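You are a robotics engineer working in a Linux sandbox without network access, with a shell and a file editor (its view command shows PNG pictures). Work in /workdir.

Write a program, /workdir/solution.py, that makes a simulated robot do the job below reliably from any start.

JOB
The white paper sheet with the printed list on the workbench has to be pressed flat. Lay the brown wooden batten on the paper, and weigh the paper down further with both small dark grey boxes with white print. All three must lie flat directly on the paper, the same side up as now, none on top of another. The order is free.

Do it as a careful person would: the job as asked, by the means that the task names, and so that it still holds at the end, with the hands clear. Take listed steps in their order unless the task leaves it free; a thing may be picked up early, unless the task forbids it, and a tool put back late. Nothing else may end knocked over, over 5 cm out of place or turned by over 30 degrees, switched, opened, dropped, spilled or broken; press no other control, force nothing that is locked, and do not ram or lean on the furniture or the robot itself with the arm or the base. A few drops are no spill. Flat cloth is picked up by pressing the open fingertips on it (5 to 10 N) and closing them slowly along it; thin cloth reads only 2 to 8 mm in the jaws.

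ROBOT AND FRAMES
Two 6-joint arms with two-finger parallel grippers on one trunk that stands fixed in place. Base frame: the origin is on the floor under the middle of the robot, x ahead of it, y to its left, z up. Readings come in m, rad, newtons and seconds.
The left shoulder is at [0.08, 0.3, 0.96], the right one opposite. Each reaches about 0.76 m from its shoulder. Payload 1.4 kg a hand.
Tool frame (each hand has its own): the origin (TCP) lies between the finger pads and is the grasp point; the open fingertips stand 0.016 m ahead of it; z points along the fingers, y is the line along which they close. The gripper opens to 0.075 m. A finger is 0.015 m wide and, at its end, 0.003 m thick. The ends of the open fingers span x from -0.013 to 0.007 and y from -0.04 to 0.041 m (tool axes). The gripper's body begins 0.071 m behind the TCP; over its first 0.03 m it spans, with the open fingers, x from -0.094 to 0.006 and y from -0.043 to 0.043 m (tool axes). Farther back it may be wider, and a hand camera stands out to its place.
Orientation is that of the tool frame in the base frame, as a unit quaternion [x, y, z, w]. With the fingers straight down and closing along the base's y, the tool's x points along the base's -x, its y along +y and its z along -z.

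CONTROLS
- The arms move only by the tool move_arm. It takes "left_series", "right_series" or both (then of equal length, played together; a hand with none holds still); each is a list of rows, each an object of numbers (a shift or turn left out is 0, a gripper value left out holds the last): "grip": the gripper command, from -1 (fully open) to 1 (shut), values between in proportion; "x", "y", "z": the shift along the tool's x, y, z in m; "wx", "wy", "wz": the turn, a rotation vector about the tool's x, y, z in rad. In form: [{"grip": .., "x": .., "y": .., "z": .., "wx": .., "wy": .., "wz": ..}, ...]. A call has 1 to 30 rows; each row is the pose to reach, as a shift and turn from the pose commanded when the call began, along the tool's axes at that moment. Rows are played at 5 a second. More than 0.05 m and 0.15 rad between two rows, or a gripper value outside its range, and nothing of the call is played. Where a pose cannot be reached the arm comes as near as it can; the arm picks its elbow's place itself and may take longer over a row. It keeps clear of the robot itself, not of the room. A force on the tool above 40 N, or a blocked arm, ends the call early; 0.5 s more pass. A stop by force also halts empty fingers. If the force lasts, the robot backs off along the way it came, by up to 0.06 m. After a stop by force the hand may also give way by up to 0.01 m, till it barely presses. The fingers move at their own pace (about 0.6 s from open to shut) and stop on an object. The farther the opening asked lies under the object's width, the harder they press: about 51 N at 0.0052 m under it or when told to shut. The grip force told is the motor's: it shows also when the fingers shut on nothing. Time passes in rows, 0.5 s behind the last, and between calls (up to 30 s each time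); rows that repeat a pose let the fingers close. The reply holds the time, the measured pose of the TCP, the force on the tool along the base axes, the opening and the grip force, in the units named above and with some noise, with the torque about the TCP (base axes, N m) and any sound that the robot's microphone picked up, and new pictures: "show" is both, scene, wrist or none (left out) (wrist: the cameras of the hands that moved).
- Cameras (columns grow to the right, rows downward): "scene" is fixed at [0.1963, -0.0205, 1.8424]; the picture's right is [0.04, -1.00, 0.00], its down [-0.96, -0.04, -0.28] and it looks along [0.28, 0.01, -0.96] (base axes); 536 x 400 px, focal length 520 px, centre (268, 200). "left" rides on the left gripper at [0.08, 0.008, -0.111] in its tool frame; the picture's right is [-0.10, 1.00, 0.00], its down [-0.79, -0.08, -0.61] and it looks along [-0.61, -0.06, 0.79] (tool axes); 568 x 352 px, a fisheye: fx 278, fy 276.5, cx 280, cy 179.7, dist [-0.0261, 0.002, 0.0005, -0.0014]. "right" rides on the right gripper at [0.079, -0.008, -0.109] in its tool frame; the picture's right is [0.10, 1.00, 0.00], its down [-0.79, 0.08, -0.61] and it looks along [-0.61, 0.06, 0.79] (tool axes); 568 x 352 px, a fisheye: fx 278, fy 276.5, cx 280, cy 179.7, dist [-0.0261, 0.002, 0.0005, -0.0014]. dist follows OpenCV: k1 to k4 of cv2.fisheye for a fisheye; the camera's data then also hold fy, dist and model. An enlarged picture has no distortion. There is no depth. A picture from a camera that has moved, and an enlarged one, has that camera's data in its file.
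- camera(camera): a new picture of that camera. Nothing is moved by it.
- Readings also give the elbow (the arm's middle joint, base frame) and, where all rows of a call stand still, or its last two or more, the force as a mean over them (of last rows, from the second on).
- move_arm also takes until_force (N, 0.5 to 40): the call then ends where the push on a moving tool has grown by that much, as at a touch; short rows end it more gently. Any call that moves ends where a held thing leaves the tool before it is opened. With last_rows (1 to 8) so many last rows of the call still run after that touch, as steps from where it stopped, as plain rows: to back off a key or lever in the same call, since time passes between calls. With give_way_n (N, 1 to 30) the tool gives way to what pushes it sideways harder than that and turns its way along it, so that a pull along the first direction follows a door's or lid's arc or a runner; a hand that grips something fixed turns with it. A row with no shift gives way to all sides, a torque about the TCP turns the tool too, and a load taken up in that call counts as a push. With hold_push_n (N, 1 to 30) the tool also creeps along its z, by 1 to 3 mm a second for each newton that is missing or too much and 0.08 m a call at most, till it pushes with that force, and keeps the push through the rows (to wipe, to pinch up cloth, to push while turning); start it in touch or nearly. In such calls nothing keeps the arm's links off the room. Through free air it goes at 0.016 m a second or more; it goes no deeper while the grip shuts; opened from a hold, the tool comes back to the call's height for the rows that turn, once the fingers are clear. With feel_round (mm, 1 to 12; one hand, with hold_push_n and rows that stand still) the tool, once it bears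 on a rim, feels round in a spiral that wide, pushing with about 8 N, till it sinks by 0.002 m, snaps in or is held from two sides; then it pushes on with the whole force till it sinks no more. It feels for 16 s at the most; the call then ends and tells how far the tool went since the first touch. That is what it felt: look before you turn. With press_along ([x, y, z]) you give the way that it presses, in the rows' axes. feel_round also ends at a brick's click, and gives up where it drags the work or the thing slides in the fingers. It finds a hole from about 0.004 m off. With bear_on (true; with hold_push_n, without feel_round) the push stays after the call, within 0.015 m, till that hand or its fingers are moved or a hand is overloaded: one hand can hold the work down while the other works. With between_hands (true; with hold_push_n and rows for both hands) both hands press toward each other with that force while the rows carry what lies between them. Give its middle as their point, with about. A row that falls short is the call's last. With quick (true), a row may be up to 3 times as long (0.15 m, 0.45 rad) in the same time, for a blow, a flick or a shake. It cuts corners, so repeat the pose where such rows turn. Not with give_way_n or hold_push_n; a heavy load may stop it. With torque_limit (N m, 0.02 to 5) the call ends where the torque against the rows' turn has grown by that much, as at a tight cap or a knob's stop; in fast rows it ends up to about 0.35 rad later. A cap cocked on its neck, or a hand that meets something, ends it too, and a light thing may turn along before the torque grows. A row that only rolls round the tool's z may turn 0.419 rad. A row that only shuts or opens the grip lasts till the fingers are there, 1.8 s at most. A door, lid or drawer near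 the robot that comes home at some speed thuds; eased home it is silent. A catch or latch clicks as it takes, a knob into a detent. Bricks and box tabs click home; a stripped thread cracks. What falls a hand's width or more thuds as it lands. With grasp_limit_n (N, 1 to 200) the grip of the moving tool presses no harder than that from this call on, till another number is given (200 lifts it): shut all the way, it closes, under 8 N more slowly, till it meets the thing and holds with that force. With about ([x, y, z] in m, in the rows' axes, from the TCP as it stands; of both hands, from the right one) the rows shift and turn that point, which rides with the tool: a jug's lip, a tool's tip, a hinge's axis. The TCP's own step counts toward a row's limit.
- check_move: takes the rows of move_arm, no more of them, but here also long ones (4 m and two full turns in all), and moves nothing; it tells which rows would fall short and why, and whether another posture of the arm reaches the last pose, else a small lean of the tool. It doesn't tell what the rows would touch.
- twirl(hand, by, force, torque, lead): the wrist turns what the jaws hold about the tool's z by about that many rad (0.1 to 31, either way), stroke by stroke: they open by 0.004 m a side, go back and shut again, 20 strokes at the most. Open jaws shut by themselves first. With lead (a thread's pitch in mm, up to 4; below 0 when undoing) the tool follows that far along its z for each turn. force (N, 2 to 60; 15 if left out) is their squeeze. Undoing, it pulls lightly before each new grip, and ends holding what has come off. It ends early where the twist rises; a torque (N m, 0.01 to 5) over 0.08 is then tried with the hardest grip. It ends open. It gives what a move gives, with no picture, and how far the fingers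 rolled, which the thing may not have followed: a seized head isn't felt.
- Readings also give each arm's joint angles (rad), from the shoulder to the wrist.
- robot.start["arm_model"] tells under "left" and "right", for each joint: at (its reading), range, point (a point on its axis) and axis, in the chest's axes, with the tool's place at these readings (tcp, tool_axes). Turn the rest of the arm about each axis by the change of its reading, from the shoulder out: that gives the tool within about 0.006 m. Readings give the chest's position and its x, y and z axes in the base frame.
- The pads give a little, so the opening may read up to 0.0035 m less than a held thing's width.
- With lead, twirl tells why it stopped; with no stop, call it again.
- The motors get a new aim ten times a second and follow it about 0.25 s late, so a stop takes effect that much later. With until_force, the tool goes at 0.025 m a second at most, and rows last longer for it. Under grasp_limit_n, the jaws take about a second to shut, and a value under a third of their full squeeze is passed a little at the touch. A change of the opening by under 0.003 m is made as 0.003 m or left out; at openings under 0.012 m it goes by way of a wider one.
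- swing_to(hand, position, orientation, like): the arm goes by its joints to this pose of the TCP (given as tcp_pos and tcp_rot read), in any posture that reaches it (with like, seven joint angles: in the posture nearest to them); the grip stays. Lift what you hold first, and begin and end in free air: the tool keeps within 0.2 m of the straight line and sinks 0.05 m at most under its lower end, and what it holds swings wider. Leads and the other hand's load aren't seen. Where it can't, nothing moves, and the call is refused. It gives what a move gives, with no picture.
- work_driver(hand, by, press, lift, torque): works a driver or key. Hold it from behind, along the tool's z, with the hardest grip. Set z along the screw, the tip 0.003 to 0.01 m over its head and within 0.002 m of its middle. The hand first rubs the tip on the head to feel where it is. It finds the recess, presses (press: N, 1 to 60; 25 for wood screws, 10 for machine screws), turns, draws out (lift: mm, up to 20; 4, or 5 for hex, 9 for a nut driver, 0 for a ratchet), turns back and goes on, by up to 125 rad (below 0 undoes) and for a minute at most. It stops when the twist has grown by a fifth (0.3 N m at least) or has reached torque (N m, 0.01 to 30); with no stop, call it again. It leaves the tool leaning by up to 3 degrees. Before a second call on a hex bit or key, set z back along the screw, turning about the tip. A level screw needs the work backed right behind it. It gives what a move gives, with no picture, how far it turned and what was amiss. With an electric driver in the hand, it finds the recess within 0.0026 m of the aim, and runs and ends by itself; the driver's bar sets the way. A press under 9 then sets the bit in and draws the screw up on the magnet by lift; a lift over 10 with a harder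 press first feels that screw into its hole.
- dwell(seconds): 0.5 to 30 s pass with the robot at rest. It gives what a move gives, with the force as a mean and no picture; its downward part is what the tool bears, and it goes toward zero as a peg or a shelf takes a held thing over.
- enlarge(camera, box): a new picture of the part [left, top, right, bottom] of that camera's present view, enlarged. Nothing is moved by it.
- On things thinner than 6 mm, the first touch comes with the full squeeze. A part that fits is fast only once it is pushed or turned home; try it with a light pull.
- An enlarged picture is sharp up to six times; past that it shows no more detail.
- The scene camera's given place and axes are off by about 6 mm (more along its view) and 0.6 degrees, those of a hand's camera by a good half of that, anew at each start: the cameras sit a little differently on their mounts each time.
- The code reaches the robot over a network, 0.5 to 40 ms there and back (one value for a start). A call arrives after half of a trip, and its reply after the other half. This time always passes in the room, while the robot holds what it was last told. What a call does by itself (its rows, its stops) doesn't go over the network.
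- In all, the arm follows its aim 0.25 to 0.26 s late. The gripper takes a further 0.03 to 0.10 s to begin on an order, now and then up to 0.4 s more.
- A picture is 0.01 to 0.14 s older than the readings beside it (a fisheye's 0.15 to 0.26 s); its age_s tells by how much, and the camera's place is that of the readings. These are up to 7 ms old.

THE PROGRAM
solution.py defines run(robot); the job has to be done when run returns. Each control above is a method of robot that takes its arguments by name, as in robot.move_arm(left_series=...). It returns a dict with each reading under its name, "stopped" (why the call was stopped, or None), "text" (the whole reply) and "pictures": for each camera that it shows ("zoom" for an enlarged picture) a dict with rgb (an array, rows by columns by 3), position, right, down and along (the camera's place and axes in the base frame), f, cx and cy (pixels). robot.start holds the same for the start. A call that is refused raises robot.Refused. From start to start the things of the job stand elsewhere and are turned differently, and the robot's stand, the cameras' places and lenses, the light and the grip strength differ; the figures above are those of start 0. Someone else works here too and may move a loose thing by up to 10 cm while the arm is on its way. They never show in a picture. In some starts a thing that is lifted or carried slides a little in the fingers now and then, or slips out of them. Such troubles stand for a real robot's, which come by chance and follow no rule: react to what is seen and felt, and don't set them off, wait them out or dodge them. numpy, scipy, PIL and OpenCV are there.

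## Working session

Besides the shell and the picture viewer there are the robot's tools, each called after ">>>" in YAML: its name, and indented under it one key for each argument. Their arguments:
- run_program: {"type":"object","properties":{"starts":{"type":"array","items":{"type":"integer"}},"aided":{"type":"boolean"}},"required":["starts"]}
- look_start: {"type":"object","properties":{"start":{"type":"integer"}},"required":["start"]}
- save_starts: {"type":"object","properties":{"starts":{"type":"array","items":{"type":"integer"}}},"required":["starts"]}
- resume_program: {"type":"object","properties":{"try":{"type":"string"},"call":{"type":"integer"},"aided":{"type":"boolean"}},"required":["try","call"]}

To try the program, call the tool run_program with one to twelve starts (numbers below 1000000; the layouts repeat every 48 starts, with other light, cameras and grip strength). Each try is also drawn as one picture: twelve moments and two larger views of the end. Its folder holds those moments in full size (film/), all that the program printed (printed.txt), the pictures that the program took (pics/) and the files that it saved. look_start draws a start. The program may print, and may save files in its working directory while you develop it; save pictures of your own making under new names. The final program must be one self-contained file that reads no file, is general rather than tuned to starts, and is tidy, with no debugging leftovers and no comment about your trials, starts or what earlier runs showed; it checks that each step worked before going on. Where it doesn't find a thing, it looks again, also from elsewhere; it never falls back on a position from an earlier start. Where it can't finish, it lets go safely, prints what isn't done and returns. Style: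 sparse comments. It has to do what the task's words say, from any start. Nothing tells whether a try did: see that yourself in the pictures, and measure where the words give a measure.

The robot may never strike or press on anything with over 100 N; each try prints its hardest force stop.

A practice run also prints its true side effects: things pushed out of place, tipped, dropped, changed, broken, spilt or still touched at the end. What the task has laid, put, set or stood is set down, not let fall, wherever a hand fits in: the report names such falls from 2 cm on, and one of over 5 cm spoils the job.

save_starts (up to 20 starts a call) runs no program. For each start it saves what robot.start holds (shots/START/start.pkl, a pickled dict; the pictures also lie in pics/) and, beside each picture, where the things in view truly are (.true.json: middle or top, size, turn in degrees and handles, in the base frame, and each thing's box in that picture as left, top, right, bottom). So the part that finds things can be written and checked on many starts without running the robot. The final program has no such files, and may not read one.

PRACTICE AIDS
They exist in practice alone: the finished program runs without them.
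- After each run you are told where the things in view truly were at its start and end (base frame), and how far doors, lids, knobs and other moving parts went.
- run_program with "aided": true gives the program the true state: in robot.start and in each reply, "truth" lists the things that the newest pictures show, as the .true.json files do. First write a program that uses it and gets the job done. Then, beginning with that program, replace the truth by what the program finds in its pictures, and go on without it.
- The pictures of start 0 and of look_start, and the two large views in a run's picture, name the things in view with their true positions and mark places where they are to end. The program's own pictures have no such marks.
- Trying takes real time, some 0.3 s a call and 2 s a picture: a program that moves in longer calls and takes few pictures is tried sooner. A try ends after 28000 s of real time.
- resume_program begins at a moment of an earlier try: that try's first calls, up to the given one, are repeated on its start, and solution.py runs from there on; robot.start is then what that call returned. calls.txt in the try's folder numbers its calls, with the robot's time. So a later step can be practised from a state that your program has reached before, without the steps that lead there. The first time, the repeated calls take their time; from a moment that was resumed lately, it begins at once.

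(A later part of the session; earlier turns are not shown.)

```bash
cd /workdir && cat src/b_vision.py
```

```text
# ---------------------------------------------------------------- pictures

# Colour mixes that are higher on a thing than around it.
CONTRAST = {"paper": (0.33, 0.33, 0.33), "batten": (1.0, 0.0, -1.0),
            "box": (-0.33, -0.33, -0.33), "fingers": (-0.33, -0.33, -0.33)}
# The open finger's outline as the hand camera sees it: along the inner edge to the tip, then back outside.
FINGER_OUTLINE = np.array([[-0.0303, 0.0386, -0.0123], [-0.0140, 0.0392, 0.0148], [0.0000, 0.0372, 0.0152],
                           [0.0068, 0.0388, 0.0160], [0.0065, 0.0408, 0.0079], [0.0071, 0.0446, -0.0143],
                           [0.0071, 0.0531, -0.0341]])
PRINT_HALF = np.array([0.030, 0.017])
CELL = 0.0025
MAP_ORIGIN = np.array([0.15, -0.60])
MAP_SHAPE = (380, 480)


class View:
    def __init__(self, picture, pose=None):
        self.rgb = picture["rgb"].astype(np.float32)
        self.focal = np.array([picture["f"], picture.get("fy", picture["f"])])
        self.centre = np.array([picture["cx"], picture["cy"]]) - 0.5
        self.dist = picture.get("dist")
        axes = np.column_stack([picture["right"], picture["down"], picture["along"]])
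        self.pose = pose_of(picture["position"], Rotation.from_matrix(axes).as_matrix()) if pose is None else pose
        self.usable = np.zeros(self.rgb.shape[:2], np.uint8)
        self.usable[3:-3, 3:-3] = 1
        if self.dist is not None:
            rows, columns = np.indices(self.usable.shape)
            self.usable[np.hypot(columns - self.centre[0], rows - self.centre[1]) > self.focal[0]] = 0

    def pixels(self, points):
        """Where points given in the camera's frame show."""
        if self.dist is None:
            return points[..., :2] / points[..., 2:] * self.focal + self.centre
        radius = np.hypot(points[..., 0], points[..., 1]) + 1e-12
        angle = np.minimum(np.arctan2(radius, points[..., 2]), 1.4)
        bent = angle * np.polyval([*self.dist[::-1], 1], angle ** 2)
        return points[..., :2] * (bent / radius)[..., None] * self.focal + self.centre

    def project(self, points):
        return self.pixels(apply(inverse(self.pose), points))

    def ignore(self, points, border=6):
        """Leaves out the hull of these points (camera frame)."""
        hull = cv2.convexHull(np.rint(self.pixels(points)).astype(np.int32))
        cv2.fillConvexPoly(self.usable, hull, 0)
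        cv2.polylines(self.usable, [hull], True, 0, 2 * border)

    def from_above(self, height):
        """The picture laid on the bench's map at this height over the bench, and where it has content."""
        cells = np.moveaxis(np.indices(MAP_SHAPE), 0, -1) * CELL + MAP_ORIGIN
        pixels = self.project(np.dstack([cells, np.full(MAP_SHAPE, BENCH_Z + height)]))
        return sample(self.rgb, pixels), sample(self.usable, pixels) > 0


def sample(image, pixels):
    return cv2.remap(image, pixels.astype(np.float32), None, cv2.INTER_LINEAR)


def blurred(image, sigma):
    return cv2.GaussianBlur(image, (0, 0), sigma)


def outline(kind, eye):
    """Points on a shape's silhouette seen from eye, with tangents that have the shape on their right."""
    if kind == "fingers":
        corners = [FINGER_OUTLINE[::-1], FINGER_OUTLINE * (1, -1, 1)]
        edges = [edge for line in corners for edge in zip(line, line[1:])]
        spacing, trim = 0.001, 0.0005
    else:
        half, edges = HALF[kind], []
        for along in range(2 if kind == "paper" else 3):
            i, j = (along + 1) % 3, (along + 2) % 3
            for si, sj in itertools.product((-1, 1), repeat=2):
                if (si * eye[i] > half[i]) != (sj * eye[j] > half[j]):
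                    middle = si * half[i] * np.eye(3)[i] + sj * half[j] * np.eye(3)[j]
                    reach = half[along] * np.eye(3)[along]
                    reach *= np.sign(np.cross(middle - eye, reach) @ middle) or 1
                    edges.append((middle - reach, middle + reach))
        spacing, trim = 0.003, 0.003
    points, tangents = [np.zeros((0, 3))], [np.zeros((0, 3))]
    for start, end in edges:
        length = np.linalg.norm(end - start)
        places = np.linspace(trim, length - trim, int(length / spacing))
        points.append(start + np.outer(places / length, end - start))
        tangents.append(np.tile((end - start) * spacing / length, (len(places), 1)))
    return np.vstack(points), np.vstack(tangents)


def hidden_by(kind, pose, points):
    """Which points a thing hides; all in the camera's frame."""
    eye = inverse(pose)[:3, 3]
    rays = points @ pose[:3, :3] + 1e-12
    first, second = (-HALF[kind] - 0.002 - eye) / rays, (HALF[kind] + 0.002 - eye) / rays
    enter, leave = np.minimum(first, second).max(1), np.maximum(first, second).min(1)
    return (enter < leave) & (enter < 1) & (leave > 0)


Fit = namedtuple("Fit", "x cov matched seen")


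class EdgeFit:
    """Lays shapes on a picture's edges.

    poses(x) gives the shapes, and after them the things that only hide them, in the camera's frame; x ~ N(0, cov).
    """

    def __init__(self, view, kinds, poses, cov, hiding=()):
        self.view, self.kinds, self.poses, self.cov, self.hiding = view, kinds, poses, cov, hiding
        self.prior = np.linalg.inv(cov)
        self.rgb = blurred(view.rgb, 0.7)

    def edge_points(self, x):
        poses, found = self.poses(x), []
        for index, (kind, pose) in enumerate(zip(self.kinds, poses)):
            points, tangents = outline(kind, inverse(pose)[:3, 3])
            shown = np.ones(len(points), bool)
            for other, other_kind in enumerate([*self.kinds, *self.hiding]):
                if other != index and other_kind in ("box", "batten"):
                    shown &= ~hidden_by(other_kind, poses[other], apply(pose, points))
            found.append((points, tangents, shown, np.full(len(points), index)))
        points, tangents, shown, self.owner = map(np.concatenate, zip(*found))

        def pixels(poses, points):
            return self.view.pixels(apply(poses[self.owner], points[:, None])[:, 0])

        self.at = pixels(poses, points)
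        along = pixels(poses, points + tangents) - self.at
        length = np.linalg.norm(along, axis=1) + 1e-9
        self.outward = along[:, ::-1] * (-1, 1) / length[:, None]
        self.weight = shown * np.minimum(length / 3, 1)
        self.mix = np.array([CONTRAST[kind] for kind in self.kinds])[self.owner]
        self.motion = np.stack([(pixels(self.poses(x + dx), points) - self.at) / 1e-5
                                for dx in np.eye(len(x)) * 1e-5], -1)

    def contrast(self, rgb, at, reach):
        inner, outer = sample(rgb, at - self.outward * reach), sample(rgb, at + self.outward * reach)
        step = ((inner - outer) * self.mix).sum(-1) / ((inner + outer).mean(-1) / 2 + 10)
        return step * sample(self.view.usable, at)

    def search(self, x, blur, spread):
        self.edge_points(x)
        steps = np.random.default_rng(0).multivariate_normal(0 * x, self.cov * spread ** 2, 3000)
        steps[0] = 0
        at = self.at + np.einsum("pik,nk->npi", self.motion, steps)
        score = np.tanh(self.contrast(blurred(self.rgb, 0.6 * blur), at, blur) / 0.4) @ self.weight
        tried = x + steps
        return tried[np.argmax(score - 0.5 * ((tried @ self.prior) * tried).sum(1))]

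    def refine(self, x, radius):
        self.edge_points(x)
        offsets = np.arange(-radius, radius + 0.1, 0.5)
        steps = self.contrast(self.rgb, self.at + offsets[:, None, None] * self.outward, 1.0)
        peak = (steps * np.exp(-0.5 * (offsets[:, None] / radius) ** 2)).argmax(0)
        inner = peak.clip(1, len(offsets) - 2)
        before, top, after = (steps[inner + k, np.arange(len(peak))] for k in (-1, 0, 1))
        miss = offsets[inner] + 0.25 * np.clip((before - after) / (before - 2 * top + after - 1e-9), -2, 2)
        seen = self.weight * sample(self.view.usable, self.at[None])[0]
        good = seen * ((peak == inner) & (top > 0.08))
        slope = np.einsum("pi,pik->pk", self.outward, self.motion)
        dx = 0 * x
        for _ in range(6):
            weight = good / (1 + ((miss - slope @ dx) / max(0.8, radius / 3)) ** 2) ** 2 / 4
            information = slope.T @ (slope * weight[:, None]) + self.prior
            dx = np.linalg.solve(information, slope.T @ (weight * miss) - self.prior @ x)
        matched = good * (np.abs(miss - slope @ dx) < 1.5)
        return Fit(x + dx, np.linalg.inv(information),
                   *(np.bincount(self.owner, part, len(self.kinds)) for part in (matched, seen)))

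    def run(self, blurs=(3,)):
        expected = found = np.zeros(len(self.cov))
        for level, blur in enumerate(blurs):
            found = self.search(found, blur, 0.4 ** level)
        fits = []
        for x, radii in ((expected, (4, 3, 3, 3)), (found, (8, 6, 4, 3, 3))):
            for radius in radii:
                fit = self.refine(x, radius)
                x = fit.x
            fits.append(fit)
        return max(fits, key=lambda fit: fit.matched.sum() - 0.5 * fit.seen.sum() - fit.x @ self.prior @ fit.x)


def spread(*sigmas):
    return np.diag(np.square(np.concatenate([np.atleast_1d(sigma) for sigma in sigmas])))


def cells_of(points):
    return ((points[..., :2] - MAP_ORIGIN) / CELL)[..., ::-1]


def fill_hull(mask, cells, value=1):
    cv2.fillConvexPoly(mask, cv2.convexHull(np.rint(cells).astype(np.int32)), value)


def disc(radius):
    return cv2.getStructuringElement(cv2.MORPH_ELLIPSE, (2 * radius + 1,) * 2)


def corners_of(thing):
    return apply(thing.pose, HALF[thing.kind] * np.array(list(itertools.product((-1, 1), repeat=3))))


def covered_by(view, things):
    """The part of the bench's map that the things hide from the camera."""
    eye, covered = view.pose[:3, 3], np.zeros(MAP_SHAPE, np.uint8)
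    for corners in map(corners_of, things):
        fill_hull(covered, cells_of(eye + (corners - eye) * (BENCH_Z - eye[2]) / (corners[:, 2:] - eye[2])))
    return cv2.dilate(covered, disc(2))


class Bench:
    """The bench top in a scene picture: its extent, its colour and what else stands on it."""
    CLUTTER_HEIGHT = 0.05

    def __init__(self, view):
        self.view = view
        rgb, shown = view.from_above(0)
        log = blurred(np.log(rgb + 10), 2)
        green, warm = log @ (-0.5, 1, -0.5), log @ (1, 0, -1)
        low, high = np.percentile(green[shown], (15, 90))
        level = np.uint8(np.clip((green - low) / (high - low), 0, 1) * 255)
        bare = shown & (level > cv2.threshold(level[shown], 0, 1, cv2.THRESH_OTSU)[0])
        bare &= (np.abs(warm - np.median(warm[bare])) < 0.15) & (green < high + 0.1)
        self.bare = cv2.morphologyEx(np.uint8(bare), cv2.MORPH_OPEN, disc(3))
        _, labels, stats, _ = cv2.connectedComponentsWithStats(self.bare)
        self.top = np.zeros(MAP_SHAPE, np.uint8)
        fill_hull(self.top, cv2.findNonZero(np.uint8(labels == 1 + stats[1:, cv2.CC_STAT_AREA].argmax())))

    def map_clutter(self, things):
        eye, clutter = self.view.pose[:3, 3], np.zeros(MAP_SHAPE, np.uint8)
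        unknown = self.top & (1 - self.bare) & (1 - covered_by(self.view, things))
        for thing in things:
            middle = thing.pose[:3, 3]
            core = middle + (corners_of(thing) - middle) * (0.9 if thing.kind == "paper" else 0.2)
            fill_hull(self.top, np.vstack([cv2.findNonZero(self.top)[:, 0], cells_of(core)]))
        unknown = cv2.morphologyEx(unknown, cv2.MORPH_OPEN, disc(3))
        for contour in cv2.findContours(unknown, cv2.RETR_EXTERNAL, cv2.CHAIN_APPROX_SIMPLE)[0]:
            if cv2.contourArea(contour) * CELL ** 2 > 0.002:
                cv2.drawContours(clutter, [contour], 0, 1, -1)
        shrink = 1 - self.CLUTTER_HEIGHT / (eye[2] - BENCH_Z)
        raised = cv2.warpAffine(clutter, cv2.getRotationMatrix2D(tuple(cells_of(eye)), 0, shrink), MAP_SHAPE[::-1])
        self.to_clutter = cv2.distanceTransform(1 - (clutter & raised), cv2.DIST_L2, 5) * CELL
        self.to_edge = cv2.distanceTransform(self.top, cv2.DIST_L2, 5) * CELL

    @staticmethod
    def look_up(distances, points):
        cells = np.rint(cells_of(points)).astype(int)
        return distances[cells[..., 1].clip(0, MAP_SHAPE[0] - 1), cells[..., 0].clip(0, MAP_SHAPE[1] - 1)]

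    def inside(self, points):
        return self.look_up(self.to_edge, points)

    def clear_of_clutter(self, points):
        above = points[..., 2] - BENCH_Z - self.CLUTTER_HEIGHT
        return np.hypot(self.look_up(self.to_clutter, points), np.maximum(above, 0))


def zone_mean(image, yaw, half, inner, outer):
    """Mean of the image over the band from inner to outer (m) around a turned rectangle's rim."""
    span = int((np.hypot(*half) + 0.03) / CELL)
    offsets = np.moveaxis(np.mgrid[-span:span + 1, -span:span + 1], 0, -1) * CELL
    beyond = (np.abs(offsets @ about(2, yaw)[:2, :2]) - half).max(-1)
    zone = np.clip(np.minimum(beyond - inner, outer - beyond) / CELL + 0.5, 0, 1)
    return cv2.filter2D(image, -1, zone / zone.sum())


def likely_places(view, bench, kind, count, solids=()):
    """Where the picture, seen from above, looks most like this kind of thing, and how much."""
    rgb, shown = view.from_above(2 * HALF[kind][2])
    log, bare = np.log(rgb + 10), shown & (bench.bare > 0)
    if not bare.any():
        return []
    log -= np.median(log[bare], axis=0)
    light = log.mean(2)
    if kind == "paper":
        like = np.clip(light / 0.4, 0, 1) - np.clip(log[..., 0] - log[..., 2] - 0.3, 0, 1)
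    else:
        like = np.clip(np.minimum(log[..., 0] - log[..., 1], log[..., 1] - log[..., 2]) / 0.25, 0, 1)
    like = np.where(covered_by(view, solids) > 0, 0.6, like * shown)

    def score(yaw):
        if kind != "box":
            return zone_mean(like, yaw, HALF[kind][:2], -0.02, 0) - zone_mean(like, yaw, HALF[kind][:2], 0.003, 0.015)
        border, square = (zone_mean(light ** power, yaw, HALF[kind][:2], -0.007, -0.002) for power in (1, 2))
        printed = np.minimum(zone_mean(light, yaw, PRINT_HALF, -0.008, 0), zone_mean(light, yaw, PRINT_HALF, -0.02, -0.008))
        odd = np.sqrt(np.abs(square - border ** 2)) + np.abs(border - np.clip(border, -0.8, 0))
        return (np.minimum(printed - border, 0.5) - 1.5 * odd) * 2

    yaws = np.radians(np.arange(0, 180, 6))
    scores = np.array([score(yaw) for yaw in yaws])
    best = scores.max(0) * cv2.dilate(bench.top, disc(30)) * shown
    places = []
    for _ in range(count):
        i, j = np.unravel_index(best.argmax(), best.shape)
        if best[i, j] < 0.2:
            break
        pose = lying(kind, *(MAP_ORIGIN + CELL * np.array([i, j])), yaws[scores[:, i, j].argmax()])
        places.append((Thing(kind, pose), best[i, j]))
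        cv2.circle(best, (int(j), int(i)), 18, 0, -1)
    return places


def fit_lying(view, thing, others=()):
    """Fits one thing on the bench; gives it back with the share of its outline that was found."""
    to_camera = inverse(view.pose)

    def poses(x):
        seen = to_camera @ np.array([slid(thing.pose, x), *(other.pose for other in others)])
        seen[:, :3, 3] *= 1 + x[3]
        return seen

    leeway = spread(0.002, 0.002, 0.04, 0.012) if thing.kind == "box" else spread(0.004, 0.004, 0.04, 0.012)
    fit = EdgeFit(view, [thing.kind], poses, leeway, [other.kind for other in others]).run((3,))
    return Thing(thing.kind, slid(thing.pose, fit.x)), fit.matched[0] / (fit.seen[0] + 5)
```

```bash
cd /workdir && cat src/c_arm.py src/z_dev.py
```

```text
# ---------------------------------------------------------------- arms

UPPER_ARM, FOREARM, WRIST, ELBOW_OFFSET = 0.264, 0.2523, 0.074, 0.2402
WRIST_TO_TCP = np.array([0.0435, 0.0, 0.1666])
JOINT_LOW = np.array([-2.583, -1.5359, 0.035, -1.5359, 0.035, -2.0595])
JOINT_HIGH = np.array([3.019, 2.0595, 3.054, 1.5359, 3.1067, 2.0595])
JOINT_FRICTION = np.radians([0.17, 0.75, 0.25, 0.3, 0.3, 0.3])
JOINT_STIFFNESS = np.array([80.0, 80.0, 80.0, 12.0, 10.0, 10.0])
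OPEN = 0.075
SQUEEZE = {"box": 28, "batten": 45}
# How far the true hand may be from the read one: joint zeros, the arm's base, and a rest that changes with posture.
ARM_ERROR = spread([0.025] * 6, 0.010, 0.010, 0.004, 0.003, 0.003, 0.01, [0.002] * 3, [0.012] * 3)


class Retry(Exception):
    """A step didn't go as planned; the bench has to be looked at anew."""


def hand_axes(heading, tilt, roll=0.0):
    """Fingers down, swung by tilt toward the heading."""
    return about(2, heading) @ about(1, np.pi - np.asarray(tilt)) @ about(2, roll)


def finger_points(opening):
    """Points on both fingers (first axis), in the tool frame; the first four of each are at its tip."""
    points = []
    for z, back, thickness in ((0.016, -0.010, 0.003), (0.0, -0.021, 0.005), (-0.02, -0.036, 0.009),
                               (-0.036, -0.055, 0.016), (-0.055, -0.094, 0.028)):
        points += [(x, opening / 2 + y, z) for x in (0.006, back) for y in (0, thickness)]
        points += [((0.006 + back) / 2, opening / 2 + thickness, z)] * (z < 0)
    return np.array([points, np.multiply(points, (1, -1, 1))])


RAIL = np.array(list(itertools.product((0.006, -0.04, -0.094), (-0.046, 0, 0.046), (-0.073,))))
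HAND_BODY = np.vstack([RAIL, list(itertools.product((0.078, 0.1), (-0.019, 0.019), (-0.111, -0.133))),
                       list(itertools.product((-0.01, -0.08), (-0.035, 0.035), (-0.13, -0.18, -0.24))),
                       [(0.045, 0, -0.11)]])


class Arm:
    def __init__(self, robot, side):
        self.robot, self.side, self.sign = robot, side, 1 if side == "left" else -1
        self.base = np.array([0.06, 0.3 * self.sign, 0.96])
        self.reply = robot.start
        self.aim, self.aim_known = self.read_pose(), False
        self.trim, self.moving, self.push = np.zeros(6), np.zeros(6), np.zeros(3)
        self.error, self.error_cov = np.zeros(len(ARM_ERROR)), ARM_ERROR.copy()
        self.last_seen = self.read_pose()
        self.finger_pictures = [robot.start["pictures"][side]]
        self.mount = self.given_mount = inverse(self.aim) @ View(self.finger_pictures[0]).pose

    def forward(self, q):
        q = np.moveaxis(q, -1, 0)
        pose = pose_of(self.base) @ about(2, -self.sign * q[0]) @ pose_of((0.02, 0, 0))
        for angle, length in ((q[1], UPPER_ARM), (q[2] - ELBOW_OFFSET, FOREARM), (q[3] + ELBOW_OFFSET, WRIST)):
            pose = pose @ about(1, angle) @ pose_of((0, 0, length))
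        return pose @ about(0, self.sign * (np.pi / 2 - q[4])) @ about(2, -self.sign * q[5]) @ pose_of(WRIST_TO_TCP)

    def backward(self, pose):
        """Joint angles for a pose, and how far the arm is from full stretch."""
        x, z = pose[..., :3, 0], pose[..., :3, 2]
        wrist = pose[..., :3, 3] - pose[..., :3, :3] @ WRIST_TO_TCP - self.base
        yaw = np.arctan2(wrist[..., 1], wrist[..., 0])
        cos, sin = np.cos(yaw), np.sin(yaw)
        swing = np.arcsin(np.clip(z[..., 1] * cos - z[..., 0] * sin, -1, 1))
        pitch = np.arctan2(z[..., 0] * cos + z[..., 1] * sin, z[..., 2]) % (2 * np.pi)
        out = np.hypot(wrist[..., 0], wrist[..., 1]) - 0.02 - WRIST * np.sin(pitch)
        up = wrist[..., 2] - WRIST * np.cos(pitch)
        span = np.hypot(out, up)
        bend = np.arccos(np.clip((span ** 2 - UPPER_ARM ** 2 - FOREARM ** 2) / (2 * UPPER_ARM * FOREARM), -1, 1))
        shoulder = np.arctan2(out, up) - np.arctan2(FOREARM * np.sin(bend), UPPER_ARM + FOREARM * np.cos(bend))
        unrolled = np.stack([cos * np.cos(pitch), sin * np.cos(pitch), -np.sin(pitch)], -1)
        roll = np.arctan2((x * np.cross(z, unrolled)).sum(-1), (x * unrolled).sum(-1))
        elbow = bend + ELBOW_OFFSET
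        return np.stack([-self.sign * yaw, shoulder, elbow, pitch - shoulder - elbow,
                         np.pi / 2 + self.sign * swing, -self.sign * roll], -1), UPPER_ARM + FOREARM - span

    def read_pose(self):
        return pose_of(self.reply[f"{self.side}_tcp_pos"],
                       Rotation.from_quat(self.reply[f"{self.side}_tcp_rot"]).as_matrix())

    def joints(self):
        return self.backward(self.read_pose())[0]

    def opening(self):
        return self.reply[f"{self.side}_grip_width"]

    def pose_with(self, error, q):
        return nudged(np.eye(4), error[6:12]) @ self.forward(q + error[:6]) @ nudged(np.eye(4), error[12:18])

    def pose(self):
        """Where the hand truly is, as far as its camera has told."""
        return self.pose_with(self.error, self.joints())

    def solve(self, poses):
        base, tool = (inverse(nudged(np.eye(4), self.error[k:k + 6])) for k in (6, 12))
        q, stretch = self.backward(base @ poses @ tool)
        return q - self.error[:6], stretch

    def slack(self, poses):
        """How far within reach the poses are (m); negative where they are not."""
        q, stretch = self.solve(poses)
        limits = np.minimum(q - JOINT_LOW, JOINT_HIGH - q).min(-1)
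        return np.minimum(stretch - 0.005, np.where(stretch > 0, (limits - 0.05) * 0.2, 1))

    def drawn_in(self, poses):
        """The poses, moved toward the shoulder as far as it takes to reach them."""
        for _ in range(3):
            inward = (self.base - poses[..., :3, 3] + poses[..., :3, :3] @ WRIST_TO_TCP) * (1, 1, 0)
            lacking = np.maximum(0.0052 - self.solve(poses)[1], 0)
            poses = shifted(poses, inward * (lacking / np.linalg.norm(inward, axis=-1))[..., None])
        return poses

    def yield_to(self, q, force):
        """How far the soft joints give when the fingertips push with this force."""
        tips = self.forward(q[:, None] + np.vstack([np.zeros(6), 1e-5 * np.eye(6)])) @ (0, 0, 0.016, 1)
        return np.einsum("njk,nk->nj", (tips[:, 1:, :3] - tips[:, :1, :3]) / 1e-5, force) / JOINT_STIFFNESS

    def send(self, poses, grip=None, **options):
        aims = [self.aim]
        for pose in poses:
            step = step_between(aims[-1], pose)
            aims.extend(line(aims[-1], pose, 1 + int(max(np.linalg.norm(step[:3]) / 0.045, np.linalg.norm(step[3:]) / 0.14))))
        for first in range(1, len(aims), 30):
            rows = []
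            for step in inverse(self.aim) @ aims[first:first + 30]:
                rows.append(dict(zip(("x", "y", "z", "wx", "wy", "wz"), step_between(np.eye(4), step).tolist())))
                if grip is not None:
                    rows[-1]["grip"] = float(np.clip(1 - 2 * grip / OPEN, -1, 1))
            self.reply = self.robot.move_arm(**{f"{self.side}_series": rows}, **options)
            self.aim = aims[first:first + 30][-1]
            if self.reply["stopped"] or "out of reach" in self.reply["text"]:
                log_line(self.reply["text"]) #D
                self.aim, self.aim_known, self.trim, self.push = self.read_pose(), False, np.zeros(6), np.zeros(3)
                raise Retry(self.reply["stopped"] or "a pose was out of reach")

    def follow(self, poses, pace=0.025, grip=None, push=None, touching=False):
        """Goes through the poses, pace (m) a row, leading each joint by its friction and by the push (N), which stays."""
        poses = self.drawn_in(np.reshape(poses, (-1, 4, 4)))
        corners = np.vstack([self.joints(), self.solve(poses)[0].clip(JOINT_LOW + 0.03, JOINT_HIGH - 0.03)])
        moves = np.linalg.norm(np.diff(self.forward(corners)[:, :3, 3], axis=0), axis=1)
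        times = np.cumsum(np.r_[0, np.maximum(moves / pace, np.abs(np.diff(corners, axis=0)).sum(1) / 0.12) + 1e-6])
        change = np.zeros(3) if push is None else push - self.push
        ramp = 1 + int(np.linalg.norm(change))
        ticks = np.linspace(0, times[-1], max(int(times[-1]) + 1, ramp) + 1)
        q = np.column_stack([np.interp(ticks, times, column) for column in corners.T])
        lead, start = [], q[0]
        for row in q[1:]:
            began = np.abs(row - start) > 0.001
            self.moving, start = np.where(began, np.sign(row - start), self.moving), np.where(began, row, start)
            lead.append(self.moving * JOINT_FRICTION + self.trim)
        pushes = self.push + np.outer(np.minimum(np.arange(1, len(q)) / ramp, 1), change)
        aims, self.push = q[1:] + lead + self.yield_to(q[1:], pushes), pushes[-1]
        aims[:, 2] = np.maximum(aims[:, 2], ELBOW_OFFSET + 0.22)
        self.send(self.forward(np.vstack([aims, aims[-1]])), grip)
        if not touching:
            gain = np.clip(q[-1, 2] - ELBOW_OFFSET, 0.4, 1) / 2
            self.trim = np.clip(self.trim + gain * (q[-1] - self.joints()), -0.03, 0.03)
        log_move(self, poses[-1], q[-1]) #D

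    def go(self, pose, pace, **options):
        self.follow(line(self.pose(), pose), pace, **options)

    def settle(self, pose):
        for _ in range(4):
            miss = (inverse(self.drawn_in(pose)) @ self.pose())[:3, 3]
            if np.linalg.norm(miss / (0.004, 0.002, 0.004)) > 1:
                self.follow(pose, 0.006)

    def set_grip(self, opening, kind="box"):
        self.send(np.array([self.aim] * 5), opening, grasp_limit_n=SQUEEZE[kind])

    def park(self, aside=0.0):
        pose = pose_of((0.30 - aside / 2, self.sign * (0.33 + aside), 1.0)) @ hand_axes(0, 0.3)
        self.follow(pose, 0.03, OPEN, np.zeros(3))
        if not self.aim_known:
            self.reply = self.robot.swing_to(hand=self.side, position=pose[:3, 3].tolist(),
                                             orientation=Rotation.from_matrix(pose[:3, :3]).as_quat().tolist())
            self.aim, self.aim_known, self.trim = pose, True, np.zeros(6)

    def view(self):
        self.send(self.aim[None], show="wrist")
        picture = self.reply["pictures"][self.side]
        if self.opening() > OPEN - 0.001 and len(self.finger_pictures) < 4:
            self.finger_pictures.append(picture)
            self.find_mount()
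        view = View(picture, self.pose() @ self.mount)
        for part in (*finger_points(self.opening()), RAIL * (1, 1.3, 0.86)):
            view.ignore(apply(inverse(self.mount), part))
        view.usable[300:, 100:470] = 0
        return view

    def find_mount(self):
        """Finds how the camera sits from the fingers, which stay sharp when its pictures are averaged."""
        mean = np.exp(np.mean([np.log(picture["rgb"] + 10.0) for picture in self.finger_pictures], axis=0)) - 10
        fit = EdgeFit(View(dict(self.finger_pictures[0], rgb=mean)), ["fingers"],
                      lambda x: inverse(nudged(self.given_mount, x))[None],
                      spread([0.003] * 3, [0.003] * 3)).run((4, 2))
        log_line("   mount", self.side, fit.x * 1000, fit.matched / fit.seen) #D
        if fit.matched[0] > 0.6 * fit.seen[0]:
            self.mount = nudged(self.given_mount, fit.x)

    def locate(self, view, things, held, share):
        """Fits the hand's error and the lying things to a picture; it is good if this share of their edges is found."""
        q, count = self.joints(), len(self.error)
        travel = step_between(self.last_seen, self.read_pose()) * np.repeat((1, 0.2), 3)
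        keep = np.r_[np.ones(12), np.full(6, 0.9 * np.exp(-np.linalg.norm(travel) / 0.15))]
        error, cov = self.error * keep, self.error_cov * np.outer(keep, keep) + ARM_ERROR * (1.01 - keep ** 2)

        def moved(x):
            return [Thing(thing.kind, slid(thing.pose, step)) for thing, step in zip(things, x[count:].reshape(-1, 3))]

        def poses(x):
            to_camera = inverse(self.pose_with(error + x[:count], q) @ self.mount)
            return np.array([to_camera @ thing.pose for thing in moved(x)] +
                            [inverse(self.mount) @ thing.pose for thing in held])

        leeway = [spread(0.002, 0.002, 0.001 / HALF[thing.kind][0]) for thing in things]
        fit = EdgeFit(view, [thing.kind for thing in things], poses, block_diag(cov, *leeway),
                      [thing.kind for thing in held]).run((7, 4, 2))
        good = fit.matched.sum() > share * fit.seen.sum() + 7
        if good:
            self.error, self.error_cov, self.last_seen = error + fit.x[:count], fit.cov[:count, :count], self.read_pose()
        log_fit(self, view, things, held, poses(fit.x), fit, good) #D
        return good, fit, moved(fit.x)

    def find_in_hand(self, view, held, others):
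        """The held thing (its pose in the tool frame) as the picture shows it; it may have slid down."""
        def fitted(sag, doubt):
            pose = shifted(held.pose, -sag * self.pose()[2, :3] * (1, 0, 1))
            fit = EdgeFit(view, [held.kind], lambda x: inverse(self.mount) @ np.array([nudged(pose, x), *around]),
                          spread(0.005, 0.001, 0.005, 0.015, 0.05, 0.015), [other.kind for other in others]).run((7, 4, 2))
            log_line("   in hand", fit.x[:3] * 1000, np.degrees(fit.x[3:]), fit.matched, fit.seen, sag) #D
            return fit.matched[0] / (fit.seen[0] + 12) - doubt, nudged(pose, fit.x)

        around = [inverse(self.pose()) @ other.pose for other in others]
        options = (0.5, held.pose), fitted(0, 0), fitted(0.016, 0.16)
        return Thing(held.kind, max(options, key=lambda option: option[0])[1])


import pickle as _pickle, time as _time
np.set_printoptions(suppress=True, linewidth=220, precision=2)
DEV = {"n": 0, "log": [], "truth": None, "t": 0, "fits": []}


def log_line(*a):
    print(*a, file=open("dbg.txt", "a"))


class Spy:
    def __init__(self, robot):
        self._r = robot
        self.start, self.Refused = robot.start, robot.Refused

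    def __getattr__(self, name):
        def call(**k):
            r = getattr(self._r, name)(**k)
            DEV["t"] = r.get("time_s", DEV["t"]); DEV["calls"] = DEV.get("calls", 0) + 1
            if r.get("pictures"):
                DEV["log"].append((name, {a: b for a, b in r.items()}))
                DEV["truth"] = r.get("truth")
            return r
        return call


def log_start(robot):
    return Spy(robot)


_run = run


def run(robot):
    try:
        _run(robot)
    finally:
        _pickle.dump((DEV["log"], DEV["fits"]), open("log.pkl", "wb"))


def log_move(arm, pose, q):
    e = step_between(pose, arm.pose())
    log_line("     mv", DEV["calls"], DEV["t"], e[:3] * 1000, "dq", np.degrees(arm.joints() - q), "trim", np.degrees(arm.trim),
             "F", arm.reply[arm.side + "_contact_force"], arm.opening())


def _truth():
    return [(t["name"][-3:], t["centre"], t.get("yaw"), t.get("tilt")) for t in DEV["truth"] or [] if t["name"][-3:] in ("box", "ten", "ist")]


def _save(im, tag):
    DEV["n"] += 1
    cv2.putText(im, f"{DEV['n']} {tag} t={DEV['t']}", (4, 14), 0, .45, (0, 255, 255), 1)
    cv2.imwrite(f"v{DEV['n']:03d}.jpg", im)


def _draw(im, view, kind, pose, col):
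    points = outline(kind, inverse(pose)[:3, 3])[0]
    for p in view.pixels(apply(pose, points)):
        if 0 <= p[0] < im.shape[1] and 0 <= p[1] < im.shape[0] and view.usable[int(p[1]), int(p[0])]:
            cv2.circle(im, tuple(np.int32(np.rint(p * 16))), 10, col, -1, 16, 4)


def log_fit(arm, view, things, held, poses, fit, good):
    im = np.uint8(view.rgb[..., ::-1]).copy()
    for thing, pose in zip([*things, *held], poses):
        _draw(im, view, thing.kind, pose, (0, 255, 0) if good else (0, 0, 255))
    _save(im, arm.side)
    DEV["fits"].append(dict(n=DEV["n"], log=len(DEV["log"]) - 1, side=arm.side, mount=arm.mount, before=view.pose, after=arm.pose(), opening=arm.opening(),
                            things=[tuple(t) for t in things], held=[tuple(t) for t in held], poses=poses))
    e = step_between(arm.read_pose(), arm.pose()); d = step_between(view.pose @ inverse(arm.mount), arm.pose())
    log_line(f"   look v{DEV['n']}", good, "err", e[:3] * 1000, np.degrees(e[3:]), "change", d[:3] * 1000, np.degrees(d[3:]), np.rint(fit.matched), np.rint(fit.seen))
    if DEV["truth"]: log_line("       truth", _truth())


def log_survey(job, view, found):
    im = np.uint8(view.rgb[..., ::-1]).copy()
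    for thing in found:
        _draw(im, view, thing.kind, inverse(view.pose) @ thing.pose, (0, 255, 0))
    _save(im, "survey")
    log_line(f" survey v{DEV['n']}", [(t.kind, (t.pose[:2, 3] * 1000).round().tolist(), round(float(np.degrees(yaw_of(t.pose))), 1)) for t in found])
    if DEV["truth"]: log_line("       truth", _truth())


def log_push(end, tip, edge, way, last, cost):
    DEV.setdefault("push", []).append((end, tip, edge, way, last))


def _xy(pose):
    return f"({pose[0, 3] * 1000:.0f},{pose[1, 3] * 1000:.0f},{np.degrees(yaw_of(pose)) % 180:.0f})"


def log_plan(job, move):
    thing = job.things[move.index]
    if not isinstance(move, Carry):
        way = np.exp(1j * np.angle((move.tools[1] - move.tools[0])[:2, 3] @ (1, 1j)))
        DEV["chosen"] = end, tip, edge, way, last = [p for p in DEV["push"] if abs(p[3] - way) < 1e-6][-1]
        tool, tag = move.tools[0], f"{type(move).__name__.upper()} tip {tip.mean() * 1000:.0f} way {np.degrees(np.angle(way)):.0f} len {last * 15}"
    else:
        end, tool, tag = move.target, move.hold, ("CARRY" if move.final else "RELAY") + f" off {np.linalg.norm(move.hold[:2, 3]) * 1000:.0f}"
    DEV["end"] = end
    DEV["head"] = f"{tag} {thing.kind} {move.arm.side} tilt {np.degrees(np.arccos(-tool[2, 2])):.0f} slack {move.arm.slack(thing.pose @ tool) * 1000:.0f} {_xy(thing.pose)} -> {_xy(end)}"
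    log_line("plan", DEV["head"], "call", DEV["calls"]); DEV["call0"] = DEV["calls"]


def log_result(job, move, before):
    near = [t for t in job.things if t.kind == before.kind]
    got = min(near, key=lambda t: np.linalg.norm((t.pose - DEV["end"])[:2, 3]), default=None)
    log_line("PLAN", DEV["call0"], DEV["head"], "got", got and _xy(got.pose))
    if got and not isinstance(move, Carry):
        DEV["fits"].append(dict(push=DEV["chosen"], kind=before.kind, before=before.pose, after=got.pose, tools=move.tools, real=DEV.pop("pushed", None), rake=isinstance(move, Rake)))
```

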